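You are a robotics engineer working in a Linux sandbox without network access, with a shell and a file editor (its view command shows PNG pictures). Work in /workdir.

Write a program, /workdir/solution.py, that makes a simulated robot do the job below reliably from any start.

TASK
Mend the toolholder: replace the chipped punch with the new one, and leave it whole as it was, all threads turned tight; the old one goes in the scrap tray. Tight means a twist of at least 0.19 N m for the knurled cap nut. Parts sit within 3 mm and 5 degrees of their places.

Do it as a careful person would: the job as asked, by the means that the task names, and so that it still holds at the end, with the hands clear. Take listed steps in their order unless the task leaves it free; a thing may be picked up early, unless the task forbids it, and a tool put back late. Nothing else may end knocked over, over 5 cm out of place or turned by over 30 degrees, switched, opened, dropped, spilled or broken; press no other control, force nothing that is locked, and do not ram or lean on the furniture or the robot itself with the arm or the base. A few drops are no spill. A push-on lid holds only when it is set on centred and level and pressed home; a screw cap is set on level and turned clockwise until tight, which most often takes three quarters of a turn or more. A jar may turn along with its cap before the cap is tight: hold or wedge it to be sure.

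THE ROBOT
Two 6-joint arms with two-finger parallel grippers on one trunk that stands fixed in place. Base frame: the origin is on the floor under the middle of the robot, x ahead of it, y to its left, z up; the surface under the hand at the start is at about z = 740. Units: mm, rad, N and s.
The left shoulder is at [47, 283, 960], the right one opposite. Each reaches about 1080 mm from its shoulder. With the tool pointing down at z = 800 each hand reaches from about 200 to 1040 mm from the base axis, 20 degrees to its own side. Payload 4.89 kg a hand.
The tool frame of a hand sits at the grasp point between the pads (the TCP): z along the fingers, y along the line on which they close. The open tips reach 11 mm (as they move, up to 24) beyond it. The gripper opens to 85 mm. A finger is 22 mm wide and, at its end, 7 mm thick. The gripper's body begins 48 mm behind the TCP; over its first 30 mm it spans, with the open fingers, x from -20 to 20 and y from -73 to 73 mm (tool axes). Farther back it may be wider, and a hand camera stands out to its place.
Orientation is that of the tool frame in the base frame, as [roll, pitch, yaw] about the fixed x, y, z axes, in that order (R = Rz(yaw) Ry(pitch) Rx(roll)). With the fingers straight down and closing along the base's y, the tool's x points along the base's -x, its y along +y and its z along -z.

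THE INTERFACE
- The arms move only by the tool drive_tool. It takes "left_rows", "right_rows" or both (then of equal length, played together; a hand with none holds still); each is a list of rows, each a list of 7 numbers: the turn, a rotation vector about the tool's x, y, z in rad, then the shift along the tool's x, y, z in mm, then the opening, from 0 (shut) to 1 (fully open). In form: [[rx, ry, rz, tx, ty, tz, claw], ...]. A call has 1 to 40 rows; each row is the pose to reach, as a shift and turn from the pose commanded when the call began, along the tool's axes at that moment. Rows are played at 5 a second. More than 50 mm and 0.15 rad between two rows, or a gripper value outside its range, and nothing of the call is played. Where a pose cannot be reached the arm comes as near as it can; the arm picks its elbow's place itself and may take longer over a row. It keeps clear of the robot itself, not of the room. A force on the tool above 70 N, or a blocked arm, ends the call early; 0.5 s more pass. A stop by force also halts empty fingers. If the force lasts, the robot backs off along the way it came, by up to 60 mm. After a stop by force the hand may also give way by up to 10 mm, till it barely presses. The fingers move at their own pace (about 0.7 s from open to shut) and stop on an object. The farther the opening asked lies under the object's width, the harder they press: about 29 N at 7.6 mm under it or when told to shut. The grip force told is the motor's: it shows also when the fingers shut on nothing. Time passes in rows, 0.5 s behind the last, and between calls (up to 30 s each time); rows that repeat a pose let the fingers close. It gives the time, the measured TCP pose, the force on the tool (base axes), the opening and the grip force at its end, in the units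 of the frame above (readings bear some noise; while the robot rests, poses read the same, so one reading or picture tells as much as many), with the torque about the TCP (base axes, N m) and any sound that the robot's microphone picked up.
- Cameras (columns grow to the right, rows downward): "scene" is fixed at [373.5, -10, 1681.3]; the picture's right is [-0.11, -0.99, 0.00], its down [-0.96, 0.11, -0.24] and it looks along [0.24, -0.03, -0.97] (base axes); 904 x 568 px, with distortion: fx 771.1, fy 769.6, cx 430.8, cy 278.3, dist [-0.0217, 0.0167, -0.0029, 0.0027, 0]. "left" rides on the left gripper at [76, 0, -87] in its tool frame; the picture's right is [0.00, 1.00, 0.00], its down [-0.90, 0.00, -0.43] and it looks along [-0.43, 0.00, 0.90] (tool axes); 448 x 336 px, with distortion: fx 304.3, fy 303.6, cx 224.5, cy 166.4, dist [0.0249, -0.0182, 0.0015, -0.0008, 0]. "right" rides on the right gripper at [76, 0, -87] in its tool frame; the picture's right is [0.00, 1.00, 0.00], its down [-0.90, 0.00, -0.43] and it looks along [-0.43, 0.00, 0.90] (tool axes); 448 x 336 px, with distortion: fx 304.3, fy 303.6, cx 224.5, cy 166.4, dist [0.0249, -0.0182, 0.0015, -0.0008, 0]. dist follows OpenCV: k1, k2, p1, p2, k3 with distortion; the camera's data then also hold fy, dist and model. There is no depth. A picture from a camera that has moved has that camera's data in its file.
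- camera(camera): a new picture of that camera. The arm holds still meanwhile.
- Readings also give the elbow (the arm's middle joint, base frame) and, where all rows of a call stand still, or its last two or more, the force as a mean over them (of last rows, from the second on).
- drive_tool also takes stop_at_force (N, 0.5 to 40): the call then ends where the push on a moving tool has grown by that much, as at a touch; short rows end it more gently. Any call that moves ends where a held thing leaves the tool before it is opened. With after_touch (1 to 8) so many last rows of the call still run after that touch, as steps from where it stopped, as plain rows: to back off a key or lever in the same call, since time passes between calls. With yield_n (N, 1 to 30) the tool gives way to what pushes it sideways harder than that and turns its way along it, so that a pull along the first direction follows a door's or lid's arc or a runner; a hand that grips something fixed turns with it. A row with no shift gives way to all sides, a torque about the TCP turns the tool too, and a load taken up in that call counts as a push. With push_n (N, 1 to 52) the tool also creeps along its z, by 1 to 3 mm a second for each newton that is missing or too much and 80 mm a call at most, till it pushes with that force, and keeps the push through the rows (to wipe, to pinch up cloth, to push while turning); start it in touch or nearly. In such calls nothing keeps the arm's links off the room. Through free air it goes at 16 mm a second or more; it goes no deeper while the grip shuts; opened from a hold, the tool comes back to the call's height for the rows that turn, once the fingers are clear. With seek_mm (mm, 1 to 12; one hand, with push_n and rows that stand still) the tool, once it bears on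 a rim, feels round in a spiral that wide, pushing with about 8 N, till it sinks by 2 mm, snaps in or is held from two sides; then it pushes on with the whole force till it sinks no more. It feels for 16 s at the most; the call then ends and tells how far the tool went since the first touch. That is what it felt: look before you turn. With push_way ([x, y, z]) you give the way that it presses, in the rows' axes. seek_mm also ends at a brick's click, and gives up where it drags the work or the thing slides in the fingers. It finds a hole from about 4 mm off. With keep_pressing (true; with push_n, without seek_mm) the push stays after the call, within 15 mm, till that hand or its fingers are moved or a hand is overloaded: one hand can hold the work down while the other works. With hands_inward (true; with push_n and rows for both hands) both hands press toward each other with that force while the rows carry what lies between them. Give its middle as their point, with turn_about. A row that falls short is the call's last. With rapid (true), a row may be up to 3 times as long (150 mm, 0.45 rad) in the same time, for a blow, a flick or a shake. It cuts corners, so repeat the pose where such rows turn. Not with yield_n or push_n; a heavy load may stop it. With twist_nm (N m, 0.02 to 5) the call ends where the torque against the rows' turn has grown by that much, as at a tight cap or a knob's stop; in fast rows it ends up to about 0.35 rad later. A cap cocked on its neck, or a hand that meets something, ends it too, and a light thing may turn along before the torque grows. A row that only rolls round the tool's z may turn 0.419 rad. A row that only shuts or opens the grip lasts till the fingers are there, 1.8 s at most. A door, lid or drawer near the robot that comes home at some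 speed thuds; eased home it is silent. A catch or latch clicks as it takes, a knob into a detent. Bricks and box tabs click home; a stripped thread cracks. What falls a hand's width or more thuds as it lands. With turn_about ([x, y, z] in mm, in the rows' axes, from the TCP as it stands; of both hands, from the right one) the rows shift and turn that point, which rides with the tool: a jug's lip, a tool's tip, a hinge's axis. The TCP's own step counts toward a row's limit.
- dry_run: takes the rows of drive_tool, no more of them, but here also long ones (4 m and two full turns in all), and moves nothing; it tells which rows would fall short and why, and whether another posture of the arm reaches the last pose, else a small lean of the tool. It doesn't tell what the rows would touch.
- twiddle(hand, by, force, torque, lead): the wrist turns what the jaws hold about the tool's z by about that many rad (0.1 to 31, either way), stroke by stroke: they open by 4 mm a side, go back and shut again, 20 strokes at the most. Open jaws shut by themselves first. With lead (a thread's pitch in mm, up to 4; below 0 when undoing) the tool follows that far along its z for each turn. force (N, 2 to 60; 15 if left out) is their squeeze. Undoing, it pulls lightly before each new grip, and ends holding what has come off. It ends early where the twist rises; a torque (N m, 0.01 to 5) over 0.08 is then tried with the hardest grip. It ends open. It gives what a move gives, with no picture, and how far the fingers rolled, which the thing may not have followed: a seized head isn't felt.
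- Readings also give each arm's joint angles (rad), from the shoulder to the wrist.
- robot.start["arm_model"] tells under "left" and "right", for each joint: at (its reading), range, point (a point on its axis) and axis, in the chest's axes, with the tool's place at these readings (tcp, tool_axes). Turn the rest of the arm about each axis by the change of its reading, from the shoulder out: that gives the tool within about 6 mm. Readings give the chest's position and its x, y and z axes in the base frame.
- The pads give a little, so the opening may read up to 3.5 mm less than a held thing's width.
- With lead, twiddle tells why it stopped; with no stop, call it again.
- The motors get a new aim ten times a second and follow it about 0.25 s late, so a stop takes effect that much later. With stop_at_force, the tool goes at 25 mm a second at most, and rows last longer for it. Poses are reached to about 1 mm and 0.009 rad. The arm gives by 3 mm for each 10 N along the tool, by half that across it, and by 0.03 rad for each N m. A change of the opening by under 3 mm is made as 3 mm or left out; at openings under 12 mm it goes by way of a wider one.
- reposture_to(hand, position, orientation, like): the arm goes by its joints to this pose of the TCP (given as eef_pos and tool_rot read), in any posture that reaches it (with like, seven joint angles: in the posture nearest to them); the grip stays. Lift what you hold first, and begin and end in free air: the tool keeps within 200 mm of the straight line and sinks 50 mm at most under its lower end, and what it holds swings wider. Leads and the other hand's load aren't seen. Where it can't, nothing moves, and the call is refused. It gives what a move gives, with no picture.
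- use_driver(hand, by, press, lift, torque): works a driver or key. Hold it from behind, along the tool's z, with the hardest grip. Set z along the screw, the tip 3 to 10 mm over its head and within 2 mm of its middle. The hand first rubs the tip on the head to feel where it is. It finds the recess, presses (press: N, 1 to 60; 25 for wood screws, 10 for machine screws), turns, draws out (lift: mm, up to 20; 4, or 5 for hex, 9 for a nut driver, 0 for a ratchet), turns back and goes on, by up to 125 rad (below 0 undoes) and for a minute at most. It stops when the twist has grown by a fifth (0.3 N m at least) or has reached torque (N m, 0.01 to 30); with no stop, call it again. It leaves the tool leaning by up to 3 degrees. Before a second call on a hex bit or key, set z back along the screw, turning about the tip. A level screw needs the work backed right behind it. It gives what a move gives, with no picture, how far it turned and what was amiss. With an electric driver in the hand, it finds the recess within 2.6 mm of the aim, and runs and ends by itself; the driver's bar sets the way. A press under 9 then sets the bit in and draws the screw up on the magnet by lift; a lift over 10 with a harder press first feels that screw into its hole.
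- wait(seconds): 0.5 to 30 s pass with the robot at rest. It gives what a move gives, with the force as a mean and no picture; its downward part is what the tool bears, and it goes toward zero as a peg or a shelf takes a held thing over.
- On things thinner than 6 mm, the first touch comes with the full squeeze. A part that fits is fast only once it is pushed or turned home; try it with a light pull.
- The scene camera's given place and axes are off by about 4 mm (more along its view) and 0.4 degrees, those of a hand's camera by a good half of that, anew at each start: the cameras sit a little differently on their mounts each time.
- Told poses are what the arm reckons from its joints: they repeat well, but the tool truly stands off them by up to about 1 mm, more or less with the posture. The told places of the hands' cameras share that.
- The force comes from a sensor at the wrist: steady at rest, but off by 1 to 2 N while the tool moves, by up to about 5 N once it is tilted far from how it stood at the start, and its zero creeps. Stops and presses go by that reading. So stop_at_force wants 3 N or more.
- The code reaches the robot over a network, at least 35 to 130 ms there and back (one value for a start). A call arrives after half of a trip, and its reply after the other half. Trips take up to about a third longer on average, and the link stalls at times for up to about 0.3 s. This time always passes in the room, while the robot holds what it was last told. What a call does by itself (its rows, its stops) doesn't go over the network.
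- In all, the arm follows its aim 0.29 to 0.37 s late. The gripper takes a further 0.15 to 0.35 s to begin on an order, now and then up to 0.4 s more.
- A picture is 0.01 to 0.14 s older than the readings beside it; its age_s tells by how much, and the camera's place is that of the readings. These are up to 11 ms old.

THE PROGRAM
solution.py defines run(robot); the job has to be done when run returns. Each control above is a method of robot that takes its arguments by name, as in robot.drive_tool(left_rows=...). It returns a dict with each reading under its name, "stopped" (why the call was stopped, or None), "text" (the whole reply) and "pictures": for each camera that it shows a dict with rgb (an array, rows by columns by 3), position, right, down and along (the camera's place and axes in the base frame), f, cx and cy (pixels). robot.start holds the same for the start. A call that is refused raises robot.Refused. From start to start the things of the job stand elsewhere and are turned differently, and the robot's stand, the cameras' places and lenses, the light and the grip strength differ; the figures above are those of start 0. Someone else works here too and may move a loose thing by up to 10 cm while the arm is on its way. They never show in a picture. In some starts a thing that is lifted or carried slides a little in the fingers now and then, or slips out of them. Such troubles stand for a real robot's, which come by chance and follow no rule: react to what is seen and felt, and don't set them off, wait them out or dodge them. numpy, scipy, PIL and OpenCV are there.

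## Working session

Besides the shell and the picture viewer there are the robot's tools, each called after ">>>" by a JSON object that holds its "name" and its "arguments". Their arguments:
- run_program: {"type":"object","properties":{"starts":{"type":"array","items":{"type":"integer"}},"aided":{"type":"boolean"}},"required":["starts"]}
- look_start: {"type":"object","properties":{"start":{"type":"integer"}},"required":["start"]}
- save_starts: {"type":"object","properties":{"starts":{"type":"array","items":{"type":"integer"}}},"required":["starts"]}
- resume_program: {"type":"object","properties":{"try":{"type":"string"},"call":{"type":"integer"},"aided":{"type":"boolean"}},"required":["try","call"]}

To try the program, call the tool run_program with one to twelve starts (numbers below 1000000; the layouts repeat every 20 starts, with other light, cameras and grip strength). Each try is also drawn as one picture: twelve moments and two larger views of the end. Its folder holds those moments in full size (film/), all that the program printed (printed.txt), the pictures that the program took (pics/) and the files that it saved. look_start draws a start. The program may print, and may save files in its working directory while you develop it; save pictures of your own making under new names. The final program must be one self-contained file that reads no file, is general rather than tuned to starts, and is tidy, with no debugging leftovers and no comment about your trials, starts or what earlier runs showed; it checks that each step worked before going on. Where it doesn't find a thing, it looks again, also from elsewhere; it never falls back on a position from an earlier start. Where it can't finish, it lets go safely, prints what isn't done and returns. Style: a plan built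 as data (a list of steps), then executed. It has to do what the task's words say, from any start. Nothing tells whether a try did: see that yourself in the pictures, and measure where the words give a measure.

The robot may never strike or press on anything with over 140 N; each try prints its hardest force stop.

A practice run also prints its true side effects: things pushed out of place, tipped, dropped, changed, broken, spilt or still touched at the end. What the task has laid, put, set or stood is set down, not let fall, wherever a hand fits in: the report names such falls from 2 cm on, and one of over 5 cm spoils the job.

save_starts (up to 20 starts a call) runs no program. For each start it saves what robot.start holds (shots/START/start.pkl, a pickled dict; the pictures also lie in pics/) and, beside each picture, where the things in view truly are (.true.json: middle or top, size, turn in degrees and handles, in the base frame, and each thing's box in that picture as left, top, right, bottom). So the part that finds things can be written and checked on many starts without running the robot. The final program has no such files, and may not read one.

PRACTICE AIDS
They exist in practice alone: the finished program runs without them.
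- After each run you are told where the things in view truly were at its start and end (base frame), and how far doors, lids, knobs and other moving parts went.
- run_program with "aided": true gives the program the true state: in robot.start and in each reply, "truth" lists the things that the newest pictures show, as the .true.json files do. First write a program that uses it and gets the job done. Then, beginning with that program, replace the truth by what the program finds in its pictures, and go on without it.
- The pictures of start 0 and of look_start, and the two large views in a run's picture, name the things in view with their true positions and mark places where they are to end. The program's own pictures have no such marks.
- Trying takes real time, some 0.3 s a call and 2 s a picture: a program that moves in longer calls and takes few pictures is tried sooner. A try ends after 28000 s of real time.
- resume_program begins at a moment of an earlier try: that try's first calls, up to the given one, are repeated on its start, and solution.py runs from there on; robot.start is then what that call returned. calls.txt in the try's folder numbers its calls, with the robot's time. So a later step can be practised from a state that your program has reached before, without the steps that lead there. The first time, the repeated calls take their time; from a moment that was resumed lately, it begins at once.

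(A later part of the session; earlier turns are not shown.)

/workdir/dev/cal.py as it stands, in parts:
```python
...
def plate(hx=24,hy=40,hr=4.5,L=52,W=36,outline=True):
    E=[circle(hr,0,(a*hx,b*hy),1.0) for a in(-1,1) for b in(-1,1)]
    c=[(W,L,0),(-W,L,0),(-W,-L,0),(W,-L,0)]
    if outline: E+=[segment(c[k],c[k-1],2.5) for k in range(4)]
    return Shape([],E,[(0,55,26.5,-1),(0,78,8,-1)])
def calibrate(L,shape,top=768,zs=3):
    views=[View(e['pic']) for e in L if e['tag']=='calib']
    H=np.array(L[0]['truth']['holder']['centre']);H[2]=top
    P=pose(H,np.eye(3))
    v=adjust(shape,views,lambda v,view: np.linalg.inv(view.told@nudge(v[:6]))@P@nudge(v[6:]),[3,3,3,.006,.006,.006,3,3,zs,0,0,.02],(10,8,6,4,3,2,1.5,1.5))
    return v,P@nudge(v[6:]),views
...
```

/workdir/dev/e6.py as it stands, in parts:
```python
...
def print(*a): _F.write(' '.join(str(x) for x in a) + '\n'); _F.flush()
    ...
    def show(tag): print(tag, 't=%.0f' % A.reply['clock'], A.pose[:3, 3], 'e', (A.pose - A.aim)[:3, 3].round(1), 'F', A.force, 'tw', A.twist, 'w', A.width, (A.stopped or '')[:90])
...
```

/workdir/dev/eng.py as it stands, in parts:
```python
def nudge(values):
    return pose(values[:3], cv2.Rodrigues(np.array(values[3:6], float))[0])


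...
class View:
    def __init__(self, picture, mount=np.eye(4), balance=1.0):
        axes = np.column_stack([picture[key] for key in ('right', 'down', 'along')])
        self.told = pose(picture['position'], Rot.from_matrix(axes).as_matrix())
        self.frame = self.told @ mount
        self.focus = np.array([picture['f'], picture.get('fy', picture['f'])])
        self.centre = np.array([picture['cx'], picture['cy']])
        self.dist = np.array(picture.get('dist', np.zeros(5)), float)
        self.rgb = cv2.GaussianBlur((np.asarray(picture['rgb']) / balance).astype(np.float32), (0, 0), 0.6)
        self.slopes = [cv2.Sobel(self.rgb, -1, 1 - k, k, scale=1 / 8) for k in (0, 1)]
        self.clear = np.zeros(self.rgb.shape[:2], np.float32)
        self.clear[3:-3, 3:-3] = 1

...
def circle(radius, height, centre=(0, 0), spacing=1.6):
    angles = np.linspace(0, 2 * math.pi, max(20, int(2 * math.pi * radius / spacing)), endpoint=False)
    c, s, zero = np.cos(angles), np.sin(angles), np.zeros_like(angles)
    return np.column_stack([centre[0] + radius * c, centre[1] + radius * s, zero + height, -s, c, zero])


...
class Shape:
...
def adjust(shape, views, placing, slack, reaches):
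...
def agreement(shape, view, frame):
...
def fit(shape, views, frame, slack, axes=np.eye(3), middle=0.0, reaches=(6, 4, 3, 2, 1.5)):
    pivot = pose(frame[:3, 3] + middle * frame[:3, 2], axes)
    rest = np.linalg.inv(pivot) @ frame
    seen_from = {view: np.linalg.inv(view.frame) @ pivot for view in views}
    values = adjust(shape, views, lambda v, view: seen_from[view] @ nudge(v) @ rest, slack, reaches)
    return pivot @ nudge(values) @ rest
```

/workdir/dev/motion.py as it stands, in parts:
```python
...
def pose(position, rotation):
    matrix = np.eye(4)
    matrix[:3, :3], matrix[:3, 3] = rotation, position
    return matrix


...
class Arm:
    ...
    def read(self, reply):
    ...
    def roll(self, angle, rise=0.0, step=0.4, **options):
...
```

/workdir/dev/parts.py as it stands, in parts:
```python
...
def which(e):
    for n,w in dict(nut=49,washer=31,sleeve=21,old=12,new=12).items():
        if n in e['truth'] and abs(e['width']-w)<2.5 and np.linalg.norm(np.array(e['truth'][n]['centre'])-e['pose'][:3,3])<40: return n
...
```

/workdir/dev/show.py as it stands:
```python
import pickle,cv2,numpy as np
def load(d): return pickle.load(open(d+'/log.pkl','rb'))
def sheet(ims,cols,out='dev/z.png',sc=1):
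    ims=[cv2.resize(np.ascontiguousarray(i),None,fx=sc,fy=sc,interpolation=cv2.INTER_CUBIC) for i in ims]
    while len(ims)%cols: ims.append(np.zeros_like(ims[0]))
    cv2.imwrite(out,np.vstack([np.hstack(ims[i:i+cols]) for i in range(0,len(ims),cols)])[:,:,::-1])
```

```bash
cd /workdir && cat > dev/dims.py <<'E'
import sys,glob; sys.path.insert(0,'dev')
from cal import *
from parts import which
def hidden(self, points, eye):
    way = eye - points
    way /= np.linalg.norm(way, axis=1)[:, None]
    probes = points[:, None] + way[:, None] * np.r_[0.7, 1.4, 2:90:2.0][:, None]
    radius, height = np.hypot(probes[..., 0], probes[..., 1]), probes[..., 2]
    inside = np.zeros(radius.shape, bool)
    for low, high, outer, inner in self.rings + self.screens:
        inside |= (height > low + 0.1) & (height < high - 0.1) & (radius < outer - 0.1) & (radius > inner + 0.1)
    return inside.any(1)
Shape.hidden=hidden
def one(r,z,screens,views,F):
    sh=Shape([],[circle(r,z,spacing=1.0)],screens)
    def pl(v,view):
        return np.linalg.inv(view.frame)@F@pose([0,0,v[1]],np.diag([1+v[0]/r,1+v[0]/r,1]))
    v=adjust(sh,views,pl,[1,2],(3,2,1.5,1.5))
    return [r+v[0],z+v[1],np.mean([agreement(sh,w,w.frame@pl(v,w))[0] for w in views])]
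def sil(ring,screens,views,F):
    sh=Shape([ring],[np.zeros((0,6))],screens); r=ring[2]
    def pl(v,view): return np.linalg.inv(view.frame)@F@pose([0,0,0],np.diag([1+v[0]/r,1+v[0]/r,1]))
    v=adjust(sh,views,pl,[1],(3,2,1.5,1.5))
    return [r+v[0],0,np.mean([agreement(sh,w,w.frame@pl(v,w))[0] for w in views])]
def body(rings,circles,screens=()): return Shape(rings,[circle(r,z,spacing=1.2) for r,z in circles],screens)
MOD=dict(
 new=([(0,8,10.5,-1),(8,74,6,-1)],[(10.5,0),(10.5,8),(6,8),(6,38),(6,74)]),
 sleeve=([(0,30,10.5,6.5)],[(10.5,0),(10.5,30),(6.5,30)]),
 washer=([(0,8,15.5,7)],[(15.5,0),(15.5,8),(7,8),(7,0)]),
 nut=([(0,31.5,24.4,7.3),(31.3,33,23,7.3)],[(24.4,0),(24.4,31.5),(23,33),(7.3,33)]))
TOP=float(sys.argv[1]); R={}
for d in sorted(glob.glob('runs/00[78]_*')+glob.glob('runs/010_*')):
    L=load(d); sh=plate(L=51.7,W=35.7)
    v,P,views=calibrate(L,sh,TOP,0.01)
    for e in L:
        if e['cam']=='left': e['view']=View(e['pic'],nudge(v[:6]))
    vs=[e['view'] for e in L if e['tag']=='calib']
    F=pose([*P[:2,3],788.4],np.eye(3))
    for r,z in MOD['nut'][1][1:]: R.setdefault(('calib nut',r,z),[]).append(one(r,z,MOD['nut'][0]+[(0,56,6.3,-1)],vs,F))
    R.setdefault(('mount',0,0),[]).append(v[:3])
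    if d.endswith('008_start7'): continue
    for i,e in enumerate(L):
        if e['tag']=='find' and L[i+1]['tag']=='find':
            n=which(L[i+2])
            if not n: continue
            c=np.array(e['truth'][n]['centre']); vs=[e['view'],L[i+1]['view']]
            G=fit(body(*MOD[n]),vs,pose([*c[:2],752],np.eye(3)),[3,3,0,0,0,0])
            R.setdefault((n,'xy',0),[]).append([*(G[:2,3]-c[:2]-P[:2,3]+L[0]['truth']['holder']['centre'][:2]),0])
            for r,z in MOD[n][1]: R.setdefault((n,r,z),[]).append(one(r,z,MOD[n][0],vs,G))
            for ring in MOD[n][0]: R.setdefault((n,'sil',ring[2]),[]).append(sil(ring,MOD[n][0],vs,G))
for k,a in R.items(): a=np.array(a); print(k,len(a),np.median(a,0).round(2),'sd',a.std(0).round(2))
E
python3 dev/dims.py 768; python3 dev/dims.py 766
```

```text
('calib nut', 24.4, 31.5) 15 [24.54 34.42  0.91] sd [0.03 0.4  0.02]
('calib nut', 23, 33) 15 [24.5  34.73  0.91] sd [0.46 1.04 0.02]
('calib nut', 7.3, 33) 15 [ 7.93 35.49  0.95] sd [0.04 0.32 0.02]
('mount', 0, 0) 15 [ 1.01  0.89 -1.6 ] sd [1.41 1.25 1.76]
('new', 'xy', 0) 11 [0.5  0.41 0.  ] sd [0.14 0.16 0.  ]
('new', 10.5, 0) 11 [9.91 5.36 0.94] sd [0.15 0.41 0.02]
('new', 10.5, 8) 11 [10.49  8.27  0.92] sd [0.1  0.34 0.02]
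('new', 6, 8) 11 [5.74 8.29 0.78] sd [0.15 0.46 0.07]
('new', 6, 38) 11 [ 5.59 40.26  0.86] sd [0.07 0.33 0.03]
('new', 6, 74) 11 [ 5.74 75.04  0.9 ] sd [0.14 0.58 0.05]
('new', 'sil', 10.5) 11 [10.5  0.   0. ] sd [0. 0. 0.]
('new', 'sil', 6) 11 [5.81 0.   0.82] sd [0.1  0.   0.03]
('sleeve', 'xy', 0) 10 [0.74 0.37 0.  ] sd [0.36 0.41 0.  ]
('sleeve', 10.5, 0) 10 [10.44 -0.09  0.84] sd [0.17 0.38 0.02]
('sleeve', 10.5, 30) 10 [10.22 30.57  0.97] sd [0.08 0.22 0.  ]
('sleeve', 6.5, 30) 10 [ 6.94 30.73  0.97] sd [0.11 0.17 0.01]
('sleeve', 'sil', 10.5) 10 [10.19  0.    0.71] sd [0.11 0.   0.04]
('washer', 'xy', 0) 10 [0.59 0.5  0.  ] sd [0.37 0.3  0.  ]
('washer', 15.5, 0) 10 [14.93  5.81  0.97] sd [0.19 4.01 0.08]
('washer', 15.5, 8) 10 [15.24  8.59  0.98] sd [0.06 0.11 0.  ]
('washer', 7, 8) 10 [6.98 8.47 0.97] sd [0.11 0.14 0.01]
('washer', 7, 0) 10 [ 6.94 -0.41  0.63] sd [0.48 1.6  0.11]
('washer', 'sil', 15.5) 10 [15.5  0.   0. ] sd [0. 0. 0.]
('nut', 'xy', 0) 11 [1.52 0.85 0.  ] sd [0.37 0.3  0.  ]
('nut', 24.4, 0) 11 [24.7  -1.23  0.85] sd [0.18 1.08 0.02]
('nut', 24.4, 31.5) 11 [24.19 32.43  0.91] sd [0.05 0.35 0.02]
('nut', 23, 33) 11 [24.18 32.43  0.91] sd [0.05 0.36 0.02]
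('nut', 7.3, 33) 11 [ 7.66 31.7   0.96] sd [0.14 0.3  0.01]
('nut', 'sil', 24.4) 11 [24.19  0.    0.86] sd [0.09 0.   0.03]
('nut', 'sil', 23) 11 [23.  0.  0.] sd [0. 0. 0.]
('calib nut', 24.4, 31.5) 15 [24.54 32.46  0.91] sd [0.03 0.39 0.02]
('calib nut', 23, 33) 15 [23.64 34.27  0.9 ] sd [0.47 1.19 0.02]
('calib nut', 7.3, 33) 15 [ 7.94 33.59  0.95] sd [0.04 0.31 0.02]
('mount', 0, 0) 15 [1.01 0.05 0.19] sd [1.41 1.25 1.76]
('new', 'xy', 0) 11 [0.12 0.12 0.  ] sd [0.15 0.2  0.  ]
('new', 10.5, 0) 11 [10.    5.25  0.95] sd [0.09 0.42 0.01]
('new', 10.5, 8) 11 [10.44  7.69  0.93] sd [0.08 0.3  0.01]
('new', 6, 8) 11 [5.75 7.89 0.79] sd [0.11 0.31 0.06]
('new', 6, 38) 11 [ 5.69 39.74  0.87] sd [0.07 0.47 0.03]
('new', 6, 74) 11 [ 5.65 74.2   0.9 ] sd [0.17 0.62 0.05]
('new', 'sil', 10.5) 11 [10.5  0.   0. ] sd [0. 0. 0.]
('new', 'sil', 6) 11 [5.82 0.   0.83] sd [0.09 0.   0.04]
('sleeve', 'xy', 0) 10 [0.13 0.04 0.  ] sd [0.37 0.42 0.  ]
('sleeve', 10.5, 0) 10 [10.36 -0.12  0.85] sd [0.11 0.26 0.02]
('sleeve', 10.5, 30) 10 [10.09 30.11  0.97] sd [0.06 0.21 0.  ]
('sleeve', 6.5, 30) 10 [ 6.93 30.26  0.98] sd [0.13 0.18 0.  ]
('sleeve', 'sil', 10.5) 10 [10.09  0.    0.72] sd [0.1  0.   0.04]
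('washer', 'xy', 0) 10 [0.04 0.14 0.  ] sd [0.36 0.32 0.  ]
('washer', 15.5, 0) 10 [14.9   6.28  0.98] sd [0.13 3.81 0.08]
('washer', 15.5, 8) 10 [15.1   8.23  0.98] sd [0.06 0.12 0.  ]
('washer', 7, 8) 10 [6.95 8.1  0.98] sd [0.11 0.11 0.01]
('washer', 7, 0) 10 [ 6.91 -0.56  0.66] sd [0.48 2.23 0.13]
('washer', 'sil', 15.5) 10 [15.5  0.   0. ] sd [0. 0. 0.]
('nut', 'xy', 0) 11 [0.77 0.54 0.  ] sd [0.33 0.3  0.  ]
('nut', 24.4, 0) 11 [24.4  -1.22  0.86] sd [0.11 0.53 0.02]
('nut', 24.4, 31.5) 11 [23.93 32.94  0.92] sd [0.04 0.22 0.02]
('nut', 23, 33) 11 [23.91 32.96  0.92] sd [0.04 0.21 0.02]
('nut', 7.3, 33) 11 [ 7.7  31.67  0.98] sd [0.11 0.18 0.01]
('nut', 'sil', 24.4) 11 [24.4   0.    0.91] sd [0.14 0.   0.03]
('nut', 'sil', 23) 11 [23.  0.  0.] sd [0. 0. 0.]
```

```bash
mkdir -p /workdir/src && cd /workdir && cat > src/1_base.py <<'E'
"""Mend the toolholder: exchange its chipped punch for the new one.

The job is the list PLAN at the end of the file. Each step finds out how things stand, acts once and
is repeated until what it finds is what it wants, so a slip or a moved part only costs another round.

Frames are 4x4 matrices in the base frame; lengths are in mm. A part's frame lies in the middle of its
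foot, with z along its axis. Heights of the bench count from the top of the board.
"""
import math
from collections import namedtuple
from functools import cached_property

import cv2
import numpy as np
from scipy.spatial.transform import Rotation as Rot

UP = np.array([0.0, 0.0, 1.0])
LEVEL = np.eye(3)
FINGERS_DOWN = np.diag([-1.0, 1.0, -1.0])

TABLE_Z = 740.0
BOARD_THICKNESS = 12.0
BOARD_HALF = (130.0, 290.0)
PLATE_TOP = 14.0
NECK_TOP = 44.0
TRAY_HALF = (55.0, 65.0)
TRAY_FLOOR, TRAY_RIM = 4.0, 28.0
THREAD_PITCH, THREAD_LENGTH = 1.5, 6.5
TIGHT_TWIST = 0.38


class Mishap(Exception):
    """Something went wrong that another round of the same step can put right."""


class Stuck(Exception):
    """The job cannot go on."""


# ------------------------------------------------------------------------------------------ geometry

def pose(position, rotation=LEVEL):
    matrix = np.eye(4)
    matrix[:3, :3], matrix[:3, 3] = rotation, position
    return matrix


def turn(axis, angle):
    return Rot.from_euler(axis, angle).as_matrix()


def nudge(values):
    """The frame for a shift and a rotation vector."""
    return pose(values[:3], cv2.Rodrigues(np.array(values[3:6], float))[0])


def moved(frame, shift):
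    return pose(frame[:3, 3] + shift, frame[:3, :3])


def at_height(frame, z):
    return moved(frame, (z - frame[2, 3]) * UP)


def apply(frame, points):
    return np.asarray(points, float) @ frame[:3, :3].T + frame[:3, 3]


def unit(vectors):
    return vectors / (np.linalg.norm(vectors, axis=-1, keepdims=True) + 1e-9)


def apart(a, b):
    """The distance between two points as seen from above."""
    return math.hypot(a[0] - b[0], a[1] - b[1])


def tilt_of(frame):
    return math.acos(np.clip(frame[2, 2], -1, 1))


def grid(*axes):
    return np.stack(np.meshgrid(*axes, indexing='ij'), -1).reshape(-1, len(axes)).astype(float)


def ramp(values, zero, one):
    return np.clip((values - zero) / (one - zero), 0, 1)


# -------------------------------------------------------------------------------------------- shapes

def circle(radius, height, centre=(0, 0)):
    """Points of a level circle, each followed by its tangent."""
    angles = np.linspace(0, 2 * math.pi, int(5 * radius), endpoint=False)
    c, s, zero = np.cos(angles), np.sin(angles), np.zeros_like(angles)
    return np.column_stack([centre[0] + radius * c, centre[1] + radius * s, zero + height, -s, c, zero])


def segment(a, b, spacing):
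    a, b = np.array(a, float), np.array(b, float)
    shares = np.linspace(0, 1, max(2, int(np.linalg.norm(b - a) / spacing)) + 2)[1:-1, None]
    return np.hstack([a + shares * (b - a), np.tile(unit(b - a), (len(shares), 1))])


class Shape:
    """Edges, and the rings (bottom, top, outer radius, inner radius) that make up or hide them."""

    def __init__(self, edges, rings=(), screens=()):
        self.edges, self.rings, self.screens = np.vstack(edges), list(rings), list(screens)

    def contains(self, points, margin=0.35):
        radius, height = np.hypot(points[..., 0], points[..., 1]), points[..., 2]
        return np.any([(height > low + margin) & (height < high - margin) & (radius < outer - margin)
                       & (radius > inner + margin if inner else True)
                       for low, high, outer, inner in self.rings + self.screens], axis=0)

    def outline(self, eye):
        """The edges and wall contours that are seen from a point."""
        edges = [self.edges]
        distance, bearing = math.hypot(eye[0], eye[1]), math.atan2(eye[1], eye[0])
        for low, high, outer, _ in self.rings:
            for side in (-1, 1) if distance > 1.5 * outer else ():
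                angle = bearing + side * math.acos(outer / distance)
                x, y = outer * math.cos(angle), outer * math.sin(angle)
                edges.append(segment([x, y, low], [x, y, high], 1.25 * np.linalg.norm(eye) / distance))
        edges = np.vstack(edges)
        rays = unit(eye - edges[:, None, :3]) * np.r_[0.7, 1.4, 2:90:2][:, None]
        return edges[~self.contains(edges[:, None, :3] + rays).any(1)]


class Part(Shape):
    """A turned part. It is gripped by its top ring, with the TCP `grip` above its foot where it
    stands upright; `seat` is the height of its foot in the holder; `colours` are its foot's and top's."""

    def __init__(self, name, rings, circles, colours, seat, grip, two_way=False):
        super().__init__([circle(*each) for each in circles], rings)
        self.name, self.colours, self.seat, self.grip, self.two_way = name, colours, seat, grip, two_way
        self.length, self.width = rings[-1][1], 2 * rings[-1][2]
        self.solid = not rings[-1][3]

    def middle(self, frame):
        return apply(frame, [0, 0, self.length / 2])

    def placed(self, middle, axis):
        """The part's frame for a middle and an axis, with its y level."""
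        axis = -axis if self.two_way and axis[2] < 0 else axis
        rotation = turn('z', math.atan2(axis[1], axis[0])) @ turn('y', math.acos(np.clip(axis[2], -1, 1)))
        return pose(middle - self.length / 2 * axis, rotation)

    def rest_height(self, tilt):
        """How far the middle lies above the lowest point."""
        return np.max([outer * np.abs(np.sin(tilt)) - (end - self.length / 2) * np.cos(tilt)
                       for low, high, outer, _ in self.rings for end in (low, high)], axis=0)

    @cached_property
    def lying_tilt(self):
        foot = self.rings[0]
        return math.pi / 2 + math.atan2(foot[2] - self.width / 2, self.length - foot[1] + 1e-9)

    @cached_property
    def hull(self):
        return np.vstack([circle(outer, z)[::4, :3] for low, high, outer, _ in self.rings
                          for z in np.linspace(low, high, 2 + int((high - low) / 8))])

    @cached_property
    def aspects(self):
        """Outline points and surface points about the middle, seen from 0, 10 ... 180 degrees off the axis."""
        middle, outlines, skins = self.length / 2 * UP, [], []
        spread = np.random.default_rng(0).uniform(-1, 1, (600, 1, 2)) * [38, self.rings[0][2]]
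        for angle in np.radians(np.arange(0, 181, 10)):
            edges = self.outline(middle + 260 * turn('y', angle)[:, 2])
            outlines.append(edges[np.linspace(0, len(edges) - 1, 64).astype(int)] - [*middle, 0, 0, 0])
            rays = (spread @ LEVEL[:2] + np.arange(45, -45, -1)[:, None] * UP) @ turn('y', angle).T
            inside = self.contains(rays + middle, 0.8)
            hit = inside.any(1)
            skins.append(np.resize(rays[hit, inside[hit].argmax(1)], (24, 3)))
        return np.float32(outlines), np.float32(skins)


def punch(name, tip_colour):
    return Part(name, [(0, 8, 10.45, 0), (8, 74, 5.9, 0)], [(10.4, 0), (10.4, 7.8), (5.8, 8), (5.7, 39.7), (5.7, 74)],
                ('steel', tip_colour), seat=18, grip=66)


OLD = punch('chipped punch', 'brown')
NEW = punch('new punch', 'gold')
SLEEVE = Part('sleeve', [(0, 30, 10.3, 6.7)], [(10.2, 0), (10.2, 30), (6.9, 0), (6.9, 30)],
              ('bronze', 'bronze'), seat=26, grip=44, two_way=True)
WASHER = Part('washer', [(0, 8, 15.3, 6.8)], [(15.15, 0), (15.15, 8), (6.95, 0), (6.95, 8)],
              ('steel', 'steel'), seat=56, grip=25, two_way=True)
NUT = Part('cap nut', [(0, 29, 24.4, 17), (28, 33, 24.4, 7.6)], [(24.3, 0), (17.3, 0), (24.1, 32.7), (7.7, 32.7)],
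           ('black', 'black'), seat=36.4, grip=31)

PLATE_HOLES = grid((-24, 24), (-40, 40))
PLATE_CORNERS = [(35.7, 51.7, 0), (-35.7, 51.7, 0), (-35.7, -51.7, 0), (35.7, -51.7, 0)]
PLATE = Shape([circle(4.5, 0, hole) for hole in PLATE_HOLES]
              + [segment(PLATE_CORNERS[k - 1], PLATE_CORNERS[k], 2.5) for k in range(4)],
              screens=[(0, 57, 26.5, 0), (0, 80, 8, 0)])


E
cat > src/2_vision.py <<'E'
# -------------------------------------------------------------------------------------------- seeing

def sample(image, pixels):
    """The image's values at pixels (an array of any shape), interpolated."""
    flat = np.asarray(pixels, np.float32).reshape(-1, 2)
    width = max(1, min(len(flat), 4096))
    padded = np.resize(flat, (max(1, -(-len(flat) // width)), width, 2))
    values = cv2.remap(image, padded, None, cv2.INTER_LINEAR, borderMode=cv2.BORDER_REPLICATE)
    return values.reshape(padded.size // 2, -1)[:len(flat)].reshape(pixels.shape[:-1] + image.shape[2:])


def edge_quality(slope_x, slope_y, normal_x, normal_y, rgb):
    """How steep an edge with that normal is, and how clear it is from 0 to 1."""
    across = ((slope_x * normal_x + slope_y * normal_y) ** 2).mean(-1)
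    along = ((slope_x * normal_y - slope_y * normal_x) ** 2).mean(-1)
    grain = (1.2 + 0.022 * rgb.mean(-1)) ** 2
    return np.sqrt(across), across / (across + 4 * along + grain)


class View:
    """A picture with its camera. `mount` corrects the told camera frame; `white` is how steel looks."""

    def __init__(self, picture, mount=np.eye(4), white=190.0):
        axes = np.column_stack([picture[key] for key in ('right', 'down', 'along')])
        self.told = pose(picture['position'], Rot.from_matrix(axes).as_matrix())
        self.frame, self.white = self.told @ mount, white
        self.focus = np.array([picture['f'], picture.get('fy', picture['f'])])
        self.centre = np.array([picture['cx'], picture['cy']])
        self.dist = np.array(picture.get('dist', np.zeros(5)), float)
        self.rgb = cv2.GaussianBlur(np.asarray(picture['rgb'], np.float32), (0, 0), 0.6)
        self.slopes = [cv2.Sobel(self.rgb, -1, 1 - k, k, scale=1 / 8) for k in (0, 1)]
        self.clear = np.zeros(self.rgb.shape[:2], np.float32)
        self.clear[3:-3, 3:-3] = 1

    def pixels(self, local):
        flat = (local[..., :2] / np.maximum(local[..., 2:], 1.0)).clip(-1.5, 1.5)
        x, y = flat[..., 0], flat[..., 1]
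        k1, k2, p1, p2, k3 = self.dist
        r2 = x * x + y * y
        radial = 1 + r2 * (k1 + r2 * (k2 + r2 * k3))
        return np.stack([x * radial + 2 * p1 * x * y + p2 * (r2 + 2 * x * x),
                         y * radial + 2 * p2 * x * y + p1 * (r2 + 2 * y * y)], -1) * self.focus + self.centre

    def project(self, points):
        return self.pixels((points - self.frame[:3, 3]) @ self.frame[:3, :3])

    def on_level(self, pixels, z):
        """The points at height z that these pixels show."""
        flat = cv2.undistortPoints(np.float64((pixels - self.centre) / self.focus)[:, None], LEVEL, self.dist)[:, 0]
        rays = np.column_stack([flat, np.ones(len(flat))]) @ self.frame[:3, :3].T
        return self.frame[:3, 3] + rays * ((z - self.frame[2, 3]) / np.minimum(rays[:, 2], -0.05))[:, None]

    def cover(self, points):
        """Leave out what lies behind a convex body."""
        cv2.fillConvexPoly(self.clear, cv2.convexHull(self.project(points).astype(np.int32)), 0)

    def sharpness(self, pixels, normals):
        slope_x, slope_y, rgb = (sample(image, pixels) for image in (*self.slopes, self.rgb))
        return edge_quality(slope_x, slope_y, normals[..., :1], normals[..., 1:], rgb)

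    @cached_property
    def edge_maps(self):
        """Edge quality for eight directions of the edge: widely blurred, and sharp."""
        maps = [edge_quality(*self.slopes, -math.sin(angle), math.cos(angle), self.rgb)[1] ** 2
                for angle in np.arange(8) * math.pi / 8]
        return [np.array([cv2.GaussianBlur(each, (0, 0), blur) for each in maps]) for blur in (2.0, 0.6)]

    @cached_property
    def colours(self):
        """For each material, how much each pixel looks like it, from 0 to 1."""
        r, g, b = np.moveaxis(np.float32(self.rgb / self.white), -1, 0)
        total = r + g + b + 0.06
        warm, pink, light = (r - b) / total, (r + b - 2 * g) / total, total / 3
        return {
            'gold': ramp(warm, 0.08, 0.16) * ramp(pink, -0.04, -0.08),
            'bronze': np.maximum(ramp(warm, 0.14, 0.19), ramp(warm, 0, 0.08) * ramp(light, 0.45, 0.3))
            * ramp(abs(pink), 0.14, 0.09),
            'brown': ramp(warm, -0.04, 0.02) * ramp(light, 0.7, 0.5) * ramp(pink, -0.09, -0.05) * ramp(pink, 0.25, 0.15),
            'steel': ramp(abs(warm + 0.01), 0.09, 0.05) * ramp(light, 0.2, 0.35),
            'black': ramp(warm, 0.08, 0.03)
            * np.maximum(ramp(light, 0.35, 0.22), ramp(warm, -0.11, -0.08) * ramp(light, 0.85, 0.65)),
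            'blue': ramp(warm, -0.06, -0.09) * ramp(light, 0.12, 0.2),
            'red': ramp(pink, 0.12, 0.2) * ramp(warm, 0.1, 0.2),
        }


def traces(shape, view, placed):
    """The shape's visible edge points with their pixels and normals; `placed` is in the camera's frame."""
    edges = shape.outline(np.linalg.inv(placed)[:3, 3])
    pixels = view.pixels(apply(placed, edges[:, :3]))
    tangents = view.pixels(apply(placed, edges[:, :3] + 0.1 * edges[:, 3:])) - pixels
    seen = sample(view.clear, pixels) > 0.99
    return edges[seen, :3], pixels[seen], unit(tangents[seen, ::-1] * [1, -1])


def adjust(shape, views, placing, slack, reaches):
    """The values for which placing(values, view) lays the shape on the pictures' edges.

    `slack` is how far each value may be expected from zero; `reaches` are the search widths in pixels.
    """
    slack = np.array(slack, float)
    free, values = np.flatnonzero(slack), np.zeros(len(slack))
    for reach in reaches:
        rows, gaps, weights = [], [], []
        steps = np.arange(-reach - 0.5, reach + 0.6, 0.5)
        for view in views:
            points, pixels, normals = traces(shape, view, placing(values, view))
            if len(points) < 5:
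                continue
            strength, quality = view.sharpness(pixels[:, None] + steps[:, None] * normals[:, None], normals[:, None])
            peak = (strength[:, 1:-1] >= strength[:, :-2]) & (strength[:, 1:-1] >= strength[:, 2:])
            merit = peak * quality[:, 1:-1] * strength[:, 1:-1] ** 0.4 * np.exp(-0.5 * (steps[1:-1] / reach) ** 2)
            index, best = np.arange(len(points)), merit.argmax(1) + 1
            before, at, after = (strength[index, best + k] for k in (-1, 0, 1))
            between = 0.25 * (after - before) / np.maximum(2 * at - before - after, 1e-6)
            gaps.append(steps[best] + between.clip(-0.3, 0.3))
            weights.append((merit.max(1) > 0) * quality[index, best] ** 2)
            shifted = [view.pixels(apply(placing(values + 1e-3 * change, view), points))
                       for change in np.diag(slack)[free]]
            rows.append(np.column_stack([1e3 * ((other - pixels) * normals).sum(1) for other in shifted]))
        if not rows:
            break
        rows, gaps, weights = np.vstack(rows), np.concatenate(gaps), np.concatenate(weights)
        step, spread = np.zeros(len(free)), max(0.5, 0.3 * reach)
        for scale in (3, 1.5, 1, 1):
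            weight = 0.25 * weights / (spread ** 2 + ((gaps - rows @ step) / scale) ** 2)
            step = np.linalg.solve(rows.T @ (weight[:, None] * rows) + np.eye(len(free)),
                                   rows.T @ (weight * gaps) - values[free] / slack[free])
        values[free] += step * slack[free]
    return values


def fit(shape, views, frame, slack, pivot=None, reaches=(4, 3, 2, 1.5, 1.5)):
    """The shape's frame, refined by shifts and turns along the axes of `pivot`."""
    pivot = pose(frame[:3, 3]) if pivot is None else pivot
    rest = np.linalg.inv(pivot) @ frame
    seen_from = {view: np.linalg.inv(view.frame) @ pivot for view in views}
    values = adjust(shape, views, lambda values, view: seen_from[view] @ nudge(values) @ rest, slack, reaches)
    return pivot @ nudge(values) @ rest


def agreement(shape, views, frame):
    """How well the shape's outline lies on edges of the pictures, from 0 to 1."""
    qualities = [np.zeros(5)]
    for view in views:
        _, pixels, normals = traces(shape, view, np.linalg.inv(view.frame) @ frame)
        if len(pixels):
            across = pixels[:, None] + np.array([[-0.6], [0], [0.6]]) * normals[:, None]
            qualities.append(view.sharpness(across, normals[:, None])[1].max(1))
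    return float(np.concatenate(qualities).mean())


def likeness(part, views, middles, axes, sharp):
    """For many poses of a part at once: how well outline and colours match the pictures, from 0 to 1."""
    outlines, skins = part.aspects
    total, weight = 0, 0
    for view in views:
        toward = unit(view.frame[:3, 3] - middles)
        cosine = (toward * axes).sum(1).clip(-1, 1)
        front = unit(toward - cosine[:, None] * axes + 1e-6)
        basis = np.float32(np.stack([front, np.cross(axes, front), axes], 1) @ view.frame[:3, :3])
        origins = np.float32((middles - view.frame[:3, 3]) @ view.frame[:3, :3])[:, None]
        aspect = np.rint(np.degrees(np.arccos(cosine)) / 10).astype(int)
        points, tangents = origins + outlines[aspect, :, :3] @ basis, outlines[aspect, :, 3:] @ basis
        ways = tangents[..., :2] * points[..., 2:] - points[..., :2] * tangents[..., 2:]
        direction = np.rint(np.arctan2(ways[..., 1], ways[..., 0]) * 8 / math.pi).astype(int) % 8
        pixels = np.rint(view.pixels(points)).astype(int).clip(0, np.array(view.clear.shape[::-1]) - 1)
        seen = view.clear[pixels[..., 1], pixels[..., 0]]
        edge = (seen * view.edge_maps[sharp][direction, pixels[..., 1], pixels[..., 0]]).sum(1) / (seen.sum(1) + 1)
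        pixels, upper = view.pixels(origins + skins[aspect] @ basis), skins[aspect, :, 2] > 2.5
        foot, top = (sample(view.colours[colour], pixels) for colour in part.colours)
        colour = np.where(upper, top, foot).mean(1)
        if part.colours[0] != part.colours[1]:
            colour = np.minimum(colour, 1.5 * ((top * upper).sum(1) + 0.1) / (upper.sum(1) + 0.2))
        share = seen.mean(1)
        total, weight = total + share * edge * (0.15 + 0.85 * ramp(colour, 0.1, 0.7)), weight + share
    return total / np.maximum(weight, 0.8 * len(views))


def guesses(part, view, ground, random, count=5000):
    """Random poses of the part, resting on the ground, that put its top on a pixel of the top's colour."""
    chance = (view.colours[part.colours[1]] ** 2 * view.clear).ravel().astype(float) + 1e-9
    rows, columns = np.divmod(random.choice(chance.size, count, p=chance / chance.sum()), view.clear.shape[1])
    pixels = np.column_stack([columns, rows])
    kind, heading = random.choice(4, count, p=[0.3, 0.35, 0.3, 0.05]), random.uniform(0, 2 * math.pi, count)
    tilt = np.choose(kind, [0, part.lying_tilt, random.uniform(0.2, 1.9, count), 0 if part.solid else math.pi])
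    axes = np.column_stack([np.sin(tilt) * np.cos(heading), np.sin(tilt) * np.sin(heading), np.cos(tilt)])
    offsets = axes * random.uniform(0.1 if part.solid else -0.5, 0.5, (count, 1)) * part.length
    height, floor = part.rest_height(tilt) + offsets[:, 2], TABLE_Z + BOARD_THICKNESS
    for _ in range(2):
        middles = view.on_level(pixels, floor + height) - offsets
        floor = ground(middles)
    if not part.solid:
        middles += unit(np.cross(axes, random.normal(size=(count, 3)))) * random.uniform(0, part.width / 2, (count, 1))
    middles[:, 2] = floor + part.rest_height(tilt)
    return middles, axes


def search(part, views, ground, allowed, random):
    """The likeliest poses of a part in the pictures as (likeness, frame), the best first."""
    middles, axes = (np.vstack(each) for each in zip(*(guesses(part, view, ground, random) for view in views)))
    keep = allowed(middles)
    middles, axes = middles[keep], axes[keep]
    if not len(middles):
        return []
    rise = 0.7 if len(views) > 1 else 0.1
    for count, spread, sharp in ((160, 3.0, 0), (100, 2.0, 0), (60, 1.5, 1), (40, 1.0, 1), (30, 0.6, 1), (30, 0.4, 1)):
        order = np.argsort(-likeness(part, views, middles, axes, sharp))
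        kinds = np.rint(np.column_stack([middles[:, :2] / 12, 1.5 * axes])[order])
        order = order[np.sort(np.unique(kinds, axis=0, return_index=True)[1])][:count]
        noise = random.normal(size=(2, 16, len(order), 3)) * spread
        noise[:, 0], noise[1, :6] = 0, 0
        middles = (middles[order] + noise[0] * [1, 1, rise]).reshape(-1, 3)
        axes = unit(axes[order] + noise[1] * 1.5 / max(part.length, part.width)).reshape(-1, 3)
    scores, found = likeness(part, views, middles, axes, 1), []
    for k in np.argsort(-scores):
        if all(apart(middles[k], middles[other]) > 25 for other in found):
            found.append(k)
    return [(scores[k], part.placed(middles[k], axes[k])) for k in found[:3]]


def settle(part, views, frame):
    """The exact pose near a rough one; a part that is nearly upright, or upside down, is taken to be so."""
    frame = fit(part, views, frame, [3, 3, 3, 0.1, 0.1, 0], frame @ pose(part.length / 2 * UP))
    middle, axis = part.middle(frame), frame[:3, 2]
    if abs(axis[2]) < math.cos(0.14):
        return part.placed(middle, axis)
    return fit(part, views, part.placed(middle, np.sign(axis[2]) * UP), [2, 2, 2, 0, 0, 0], reaches=(2, 1.5, 1.5))


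def find_plates(view, centre, reach):
    """Where the four dark holes of the holder's plate may be, as frames on the board, the likeliest first."""
    steps = np.arange(-reach, reach + 1, 1.5)
    points = (grid(steps, steps, [TABLE_Z + BOARD_THICKNESS + PLATE_TOP]) + [*centre[:2], 0]).reshape(len(steps), -1, 3)
    pixels = view.project(points)
    light = sample(view.rgb, pixels).min(-1)
    around = cv2.morphologyEx(light, cv2.MORPH_CLOSE, cv2.getStructuringElement(cv2.MORPH_ELLIPSE, (11, 11)))
    holes = cv2.GaussianBlur((around - light) / (around + 30), (0, 0), 1.5) * sample(view.clear, pixels)
    yaws, scores = np.radians(np.arange(-90, 90, 3)), []
    for yaw in yaws:
        shifts = np.rint(PLATE_HOLES @ turn('z', yaw)[:2, :2].T / 1.5).astype(int)
        corners = np.array([np.roll(holes, -shift, (0, 1)) for shift in shifts])
        scores.append(corners.min(0) + corners.mean(0))
    best, yaws, found = np.max(scores, 0), yaws[np.argmax(scores, 0)], []
    for _ in range(3):
        row, column = np.unravel_index(best.argmax(), best.shape)
        plate = fit(PLATE, [view], pose(points[row, column], turn('z', yaws[row, column])), [3, 3, 6, 0, 0, 0.05])
        found.append((agreement(PLATE, [view], plate), pose(points[row, column] - PLATE_TOP * UP, plate[:3, :3])))
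        cv2.circle(best, (int(column), int(row)), 20, 0, -1)
    return [frame for score, frame in sorted(found, key=lambda each: -each[0]) if score > 0.45]


def find_tray(view, board_z):
    """The frame of the red tray on the board, x along its short side, if the picture shows all of it."""
    red = cv2.morphologyEx(np.uint8(view.colours['red'] * view.clear > 0.5), cv2.MORPH_OPEN, np.ones((3, 3)))
    for contour in cv2.findContours(red, cv2.RETR_EXTERNAL, cv2.CHAIN_APPROX_NONE)[0]:
        if len(contour) < 60:
            continue
        rim = np.float32(view.on_level(contour[:, 0], board_z + TRAY_RIM)[:, :2])
        centre, size, angle = cv2.minAreaRect(rim)
        excess = np.sort(size) - 2 * np.array(TRAY_HALF)
        if excess.min() > -8 and excess.max() < 16 and cv2.contourArea(cv2.convexHull(rim)) > 0.88 * size[0] * size[1]:
            return pose([*centre, board_z], turn('z', math.radians(angle + 90 * (size[0] > size[1]))))
    return None


E
cat > dev/lib.py <<'E'
import sys,glob,json,time,pickle; sys.path.insert(0,'/workdir/dev')
from show import load,sheet
for f in sorted(glob.glob('/workdir/src/[1-5]_*.py')): exec(compile(open(f).read(),f,'exec'))
np.set_printoptions(suppress=True,linewidth=170,precision=2)
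def draw(view,shape,frame,pad=14,col=(0,255,0),text=''):
    pts,px,n=traces(shape,view,np.linalg.inv(view.frame)@frame)
    if not len(px): return np.zeros((300,300,3),np.uint8)
    c=px.mean(0); r=int(max(np.ptp(px,axis=0))/2+pad)
    k=300/(2*r)
    M=np.array([[k,0,150-k*c[0]],[0,k,150-k*c[1]]])
    im=cv2.warpAffine(view.rgb,M,(300,300),flags=cv2.INTER_CUBIC)
    im=(255*(im.clip(0,255)/255)**0.75).astype(np.uint8)
    for p in px[::2]*k+M[:,2]: cv2.circle(im,(int(p[0]*16),int(p[1]*16)),14,col,-1,cv2.LINE_AA,4)
    cv2.putText(im,text,(3,14),0,0.45,(255,255,0),1)
    return im
def truth_of(s):
    d={}
    for f in glob.glob(f'/workdir/shots/{s}/pics/*.true.json'): d.update({t['name']:t for t in json.load(open(f))['things']})
    return d
E
cat > dev/t1.py <<'E'
from lib import *
for s in range(20):
    d=pickle.load(open(f'shots/{s}/start.pkl','rb')); T=truth_of(s); t=time.time()
    v=View(d['pictures']['scene']); F=find_plates(v,[700,0],450); tr=find_tray(v,752)
    print(s,[( (f[:2,3]-T['toolholder']['centre'][:2]).round(0),round(math.degrees(math.atan2(f[1,0],f[0,0])),1), round(agreement(PLATE,[v],fit(PLATE,[v],moved(f,14*UP),[3,3,6,0,0,.05])),2)) for f in F], None if tr is None else ((tr[:2,3]-T['scrap tray']['centre'][:2]).round(0),tr[:2,0]),round(time.time()-t,1))
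E
PYTHONPATH=dev python3 dev/t1.py
```

```text
Traceback (most recent call last):
  File "/workdir/dev/t1.py", line 1, in <module>
    from lib import *
  File "/workdir/dev/lib.py", line 2, in <module>
    from show import load,sheet
  File "/workdir/dev/show.py", line 1, in <module>
    import pickle,cv2,numpy as np
ModuleNotFoundError: No module named 'cv2'
```

```bash
cd /workdir && echo $PYTHONPATH && python3 dev/t1.py
```

```text
0 [(array([2., 0.]), 0.1, 0.93)] (array([-0.,  0.]), array([1., 0.])) 0.5
1 [(array([-10.,   4.]), 0.0, 0.94)] (array([-11.,   5.]), array([1., 0.])) 0.3
2 [(array([6., 2.]), 0.2, 0.91)] (array([4., 1.]), array([1., 0.])) 0.3
3 [(array([-7.,  9.]), -0.2, 0.95)] (array([-11.,  10.]), array([-1.,  0.])) 0.3
4 [(array([4., 2.]), -0.1, 0.93)] (array([-0.,  2.]), array([-1.,  0.])) 0.3
5 [(array([1., 0.]), 0.2, 0.94)] (array([-1.,  4.]), array([1.  , 0.01])) 0.2
6 [(array([1., 6.]), 0.0, 0.94)] (array([-1.,  3.]), array([-1.,  0.])) 0.2
7 [(array([-2.,  0.]), -0.1, 0.93)] (array([-6.,  1.]), array([-1.,  0.])) 0.2
8 [(array([-2., -2.]), 0.5, 0.93)] (array([-3., -3.]), array([1.  , 0.01])) 0.4
9 [(array([4., 2.]), -0.1, 0.88)] None 0.2
10 [(array([ 0., -4.]), 0.3, 0.92)] (array([-3., -5.]), array([1.  , 0.01])) 0.2
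11 [(array([-2., -8.]), -0.2, 0.94)] (array([-5., -6.]), array([-1.,  0.])) 0.2
12 [(array([ 4., -6.]), -0.0, 0.93)] (array([ 2., -5.]), array([1., 0.])) 0.2
13 [(array([1., 0.]), 0.4, 0.92)] (array([-0., -0.]), array([1.  , 0.01])) 0.2
14 [(array([-2.,  1.]), -0.1, 0.94)] (array([-5.,  0.]), array([-1.,  0.])) 0.3
15 [(array([1., 6.]), -0.1, 0.94)] (array([-3.,  6.]), array([-1.,  0.])) 0.2
16 [(array([ 2., -3.]), -0.2, 0.92)] (array([-2., -2.]), array([-1.,  0.])) 0.3
17 [(array([ 6., 10.]), 0.1, 0.89)] (array([ 3., 12.]), array([1., 0.])) 0.2
18 [(array([ 0., -2.]), 0.4, 0.93)] (array([-1.,  0.]), array([1.  , 0.01])) 0.2
19 [(array([-4., 10.]), 0.1, 0.91)] (array([-6.,  9.]), array([1.  , 0.01])) 0.2
```

```bash
cd /workdir && python3 - <<'E'
import re
p='src/1_base.py'; s=open(p).read()
s=s.replace('''    @cached_property
    def hull(self):
        return np.vstack([circle(outer, z)[::4, :3] for low, high, outer, _ in self.rings
                          for z in np.linspace(low, high, 2 + int((high - low) / 8))])
''','''    @cached_property
    def slices(self):
        """The outer wall as short drums, each a set of points."""
        drums = []
        for low, high, outer, _ in self.rings:
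            levels = np.linspace(low, high, 2 + int((high - low) / 9))
            drums += [np.vstack([circle(outer, z)[::3, :3] for z in pair]) for pair in zip(levels, levels[1:])]
        return drums

    @cached_property
    def hull(self):
        return np.vstack(self.slices)
''')
s=s.replace("TRAY_HALF = (55.0, 65.0)\n","TRAY_HALF = (55.0, 65.0)\nLEAFLET_GAP, LEAFLET_SLOPE, LEAFLET_HEIGHT = 16.0, 1.4, 265.0\n")
s=s.replace("TIGHT_TWIST = 0.38\n","""TIGHT_TWIST = 0.38

FULL_OPEN = 85.0
JAW_PLAY, SQUEEZE = 14.0, 7.7
WRIST_LIMIT, WRIST_STROKE = 3.0, 5.7
STEEPEST_TOOL = math.radians(64)
ROUNDS = 12
""")
open(p,'w').write(s)
E
cat > src/3_arm.py <<'E'
# ------------------------------------------------------------------------------------------- the arm

def reach_of_tips(opening):
    """How far the fingertips reach beyond the TCP."""
    return float(np.interp(opening, [0, 12, 21, 31, 40, 49, 65, 85], [23.8, 24.2, 23.9, 23.4, 22.3, 20.9, 17.5, 10.6]))


def block(*spans, spacing=7.0):
    return grid(*(np.linspace(a, b, 2 + int(abs(b - a) / spacing)) for a, b in spans))


def finger(opening, tip):
    """Points that fill the finger on the +y side, in the tool frame."""
    inner = opening / 2
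    return np.vstack([block((-11, 11), (inner, inner + 7.5), (tip - 12, tip)),
                      block((-11, 11), (inner, inner + 17), (tip - 38, tip - 14)),
                      block((-16, 16), (inner + 6, max(inner + 30, 55)), (-48, tip - 38), spacing=10)])


HAND_BODY = np.vstack([block((-20, 20), (-73, 73), (-78, -48), spacing=11),
                       block((30, 97), (-22, 22), (-120, -74), spacing=13),
                       block((-58, -30), (-22, 22), (-132, -98), spacing=13),
                       *(circle(45, z)[::14, :3] for z in range(-200, -79, 20))])
WRIST_HOUSING = 56 * unit(grid((-1, 0, 1), (-1, 0, 1), (-1, 0)))


class Arm:
    """One arm. `aim` is the pose last commanded, to which the robot relates the rows of the next call."""

    def __init__(self, robot, side):
        self.robot, self.side = robot, side
        self.sign = 1 if side == 'left' else -1
        self.shoulder = np.array([60.0, 420.0 * self.sign, 960.0])
        self.read(robot.start)
        self.aim, self.opening = self.pose.copy(), min(self.width, FULL_OPEN)

    def read(self, reply):
        side = self.side
        self.pose = pose(reply[side + '_eef_pos'], turn('xyz', reply[side + '_tool_rot']))
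        self.twist, self.width = reply[side + '_ft_torque'][2], reply[side + '_width']
        self.stopped = reply.get('stopped')

    def bearing(self, tool):
        """The heading of the plane in which the upper arm and forearm work."""
        wrist = apply(tool, [0, 0, -242]) - self.shoulder
        return math.atan2(wrist[1], wrist[0]) + self.sign * math.asin(min(1.0, 134 / math.hypot(*wrist[:2])))

    def wrist_angles(self, tool):
        """Bearing, pitch, roll and spin, which follow the joints and so do not wrap round on a way."""
        bearing = self.bearing(tool)
        local = turn('z', -bearing) @ tool[:3, :3] @ FINGERS_DOWN
        return np.array([bearing, *Rot.from_matrix(local).as_euler('YXZ')])

    def wrist_joints(self, tool):
        """The middles of the wrist's joints, the forearm's end last, and the hand's spin."""
        bearing, pitch, _, spin = self.wrist_angles(tool)
        axes, last = turn('YZ', [pitch, 0]), apply(tool, [0, 0, -242])
        ahead, aside, _ = (turn('z', bearing) @ axes).T
        return [last, last - 100 * ahead, last - 100 * ahead + 134 * self.sign * aside], spin

    def reaches(self, tool):
        joints, spin = self.wrist_joints(tool)
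        return np.linalg.norm(joints[-1] - self.shoulder) < 808 and abs(spin) < WRIST_LIMIT - 0.1

    def hull(self, tool, opening, held_width):
        """Points that fill the hand and wrist; the tips are taken as far out as when they hold that width."""
        points = finger(opening, reach_of_tips(held_width))
        hand = apply(tool, np.vstack([points, points * [1, -1, 1], HAND_BODY]))
        return np.vstack([hand] + [joint + WRIST_HOUSING for joint in self.wrist_joints(tool)[0]])

    def upright(self, point, spin):
        """The pose with the fingers straight down and the hand spun so far from the arm's plane."""
        return pose(point, turn('z', self.bearing(pose(point, FINGERS_DOWN)) + spin) @ FINGERS_DOWN)

    def line(self, start, goal, step):
        a, b = self.wrist_angles(start), self.wrist_angles(goal)
        swing = np.abs(b - a)[1:3].sum() + abs(b[0] + b[3] - a[0] - a[3])
        count = max(1, math.ceil(np.linalg.norm(goal[:3, 3] - start[:3, 3]) / step), math.ceil(swing / 0.135))
        frames = []
        for share in np.arange(1, count + 1) / count:
            angles = a + share * (b - a)
            frames.append(pose(start[:3, 3] + share * (goal[:3, 3] - start[:3, 3]),
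                               turn('z', angles[0]) @ turn('YXZ', angles[1:]) @ FINGERS_DOWN))
        return frames

    def play(self, frames, **options):
        """Drive through the poses; False if the robot stopped on the way."""
        for first in range(0, len(frames), 40):
            batch, start = frames[first:first + 40], self.aim
            steps = [np.linalg.inv(start) @ frame for frame in batch]
            rows = [[*Rot.from_matrix(step[:3, :3]).as_rotvec(), *step[:3, 3], self.opening / FULL_OPEN] for step in steps]
            self.read(self.robot.drive_tool(**{self.side + '_rows': np.array(rows).tolist()}, **options))
            self.aim = batch[-1].copy()
            if self.stopped and "row's line" in self.stopped:
                way = unit(self.aim[:3, 3] - start[:3, 3])
                self.aim[:3, 3] = start[:3, 3] + way * ((self.pose[:3, 3] - start[:3, 3]) @ way)
            elif self.stopped or 'push_n' in options:
                self.aim = self.pose.copy()
            if self.stopped:
                return False
        return True

    def go(self, *goals, step=45.0):
        """A move through free air. The readings there pull `aim` back, should it have drifted."""
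        frames = [self.aim]
        for goal in goals:
            frames += self.line(frames[-1], goal, step)
        if not self.play(frames[1:] + frames[-1:]):
            return False
        error = Rot.from_matrix(self.pose[:3, :3] @ self.aim[:3, :3].T).as_rotvec()
        self.aim = pose(self.aim[:3, 3] + 0.25 * (self.pose[:3, 3] - self.aim[:3, 3]),
                        Rot.from_rotvec(0.25 * error).as_matrix() @ self.aim[:3, :3])
        return True

    def feel(self, z, force, step=4.0):
        """Go straight up or down to that height; True if something is met on the way."""
        return not self.play(self.line(self.aim, at_height(self.aim, z), step), stop_at_force=force)

    def jaws(self, opening):
        self.opening = float(np.clip(opening, 0, FULL_OPEN))
        self.play([self.aim])

    def spin(self, angle, rise=0.0, step=0.4, **options):
        """Turn the upright hand anticlockwise as seen from above, by a full turn at most."""
        count = math.ceil(abs(angle) / step)
        shares = np.arange(1, count + 1) / max(count, 1)
        for batch in np.array_split(shares, max(1, math.ceil(count / 40))):
            start = self.aim
            done = batch[0] - 1 / count if len(batch) else 0
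            frames = [start @ pose([0, 0, -rise * (share - done)], turn('z', -angle * (share - done))) for share in batch]
            if not self.play(frames, **options):
                return False
        return True


E
cat > src/4_bench.py <<'E'
# ----------------------------------------------------------------------------------------- the bench

class Bench:
    """What is known of the board and the things on it. `holder` lies on the board, on the holder's axis."""

    def __init__(self, holder):
        self.holder, self.tray, self.places = holder, None, {}
        self.place_holder(holder, (OLD, SLEEVE, WASHER, NUT))

    def place_holder(self, holder, stack=()):
        for part, frame in self.places.items():
            if self.on_axis(frame):
                self.places[part] = at_height(holder, frame[2, 3])
        self.holder, self.centre, self.z = holder, holder[:3, 3], holder[2, 3]
        self.places.update({part: self.seat(part) for part in stack})

    def seat(self, part):
        return moved(self.holder, part.seat * UP)

    def on_axis(self, frame):
        return frame is not None and apart(frame[:3, 3], self.centre) < 1e-3

    def may_hold(self, part, middles):
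        """Which of these points could be the middle of that part, outside the holder."""
        x, y, _ = apply(np.linalg.inv(self.holder), middles).T
        possible = (x > -330) & (x < BOARD_HALF[0] + 75) & (abs(y) < 460) & (np.hypot(x, y) > 21)
        for other, frame in self.places.items():
            if other is not part:
                possible &= np.linalg.norm(middles - other.middle(frame), axis=1) > 12
        return possible

    def in_tray(self, part, frame):
        x, y, z = apply(np.linalg.inv(self.tray), part.middle(frame))
        return abs(x) < TRAY_HALF[0] - 7 and abs(y) < TRAY_HALF[1] - 7 and z < TRAY_FLOOR + part.length / 2 + 4


class Relief:
    """A map of how high the bench is, one pixel to the mm, leaving out one part."""

    def __init__(self, bench, without=None):
        self.z, self.to_map = bench.z, pose([400, 520, 0]) @ np.linalg.inv(bench.holder)
        bodies = [apply(bench.holder, grid((-x, x), (-y, y), [top]))
                  for x, y, top in ((*BOARD_HALF, 0), (44, 60, 7), (36.5, 52.5, PLATE_TOP))]
        bodies.append(apply(bench.holder, circle(17.7, NECK_TOP)[:, :3]))
        if bench.tray is not None:
            x, y = TRAY_HALF
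            bodies.append(apply(bench.tray, grid((-x, x), (-y, y), [TRAY_FLOOR])))
            for wall in (grid((x - 4, x), (-y, y), [TRAY_RIM]), grid((-x, x), (y - 4, y), [TRAY_RIM])):
                bodies += [apply(bench.tray, wall), apply(bench.tray, wall * [-1, -1, 1])]
        leaflet = 400 + BOARD_HALF[0] + LEAFLET_GAP
        for part, frame in bench.places.items():
            x, _, z = apply(self.to_map @ frame, part.hull).T
            leaflet = max(leaflet, (x - (z + BOARD_THICKNESS) / LEAFLET_SLOPE).max())
            if part is not without:
                bodies += [apply(frame, drum) for drum in part.slices]
        heights = np.full((1040, 800), -BOARD_THICKNESS, np.float32)
        for body in sorted((apply(self.to_map, body) for body in bodies), key=lambda body: body[:, 2].max()):
            cv2.fillConvexPoly(heights, cv2.convexHull(np.int32(np.rint(body[:, :2]))), float(body[:, 2].max()))
        slope = ((np.arange(800) - leaflet) * LEAFLET_SLOPE).clip(0, LEAFLET_HEIGHT) - BOARD_THICKNESS
        self.maps = {0: np.maximum(heights, np.float32(slope))}

    def at(self, image, points):
        columns, rows = np.rint(apply(self.to_map, points)[..., :2]).astype(int).clip(0, (799, 1039)).T
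        return image[rows, columns]

    def ground(self, points, margin=0):
        """The z of the bench under points, with every thing made wider by the margin."""
        if margin not in self.maps:
            disc = cv2.getStructuringElement(cv2.MORPH_ELLIPSE, (2 * margin + 1,) * 2)
            self.maps[margin] = cv2.dilate(self.maps[0], disc)
        return self.z + self.at(self.maps[margin], points)

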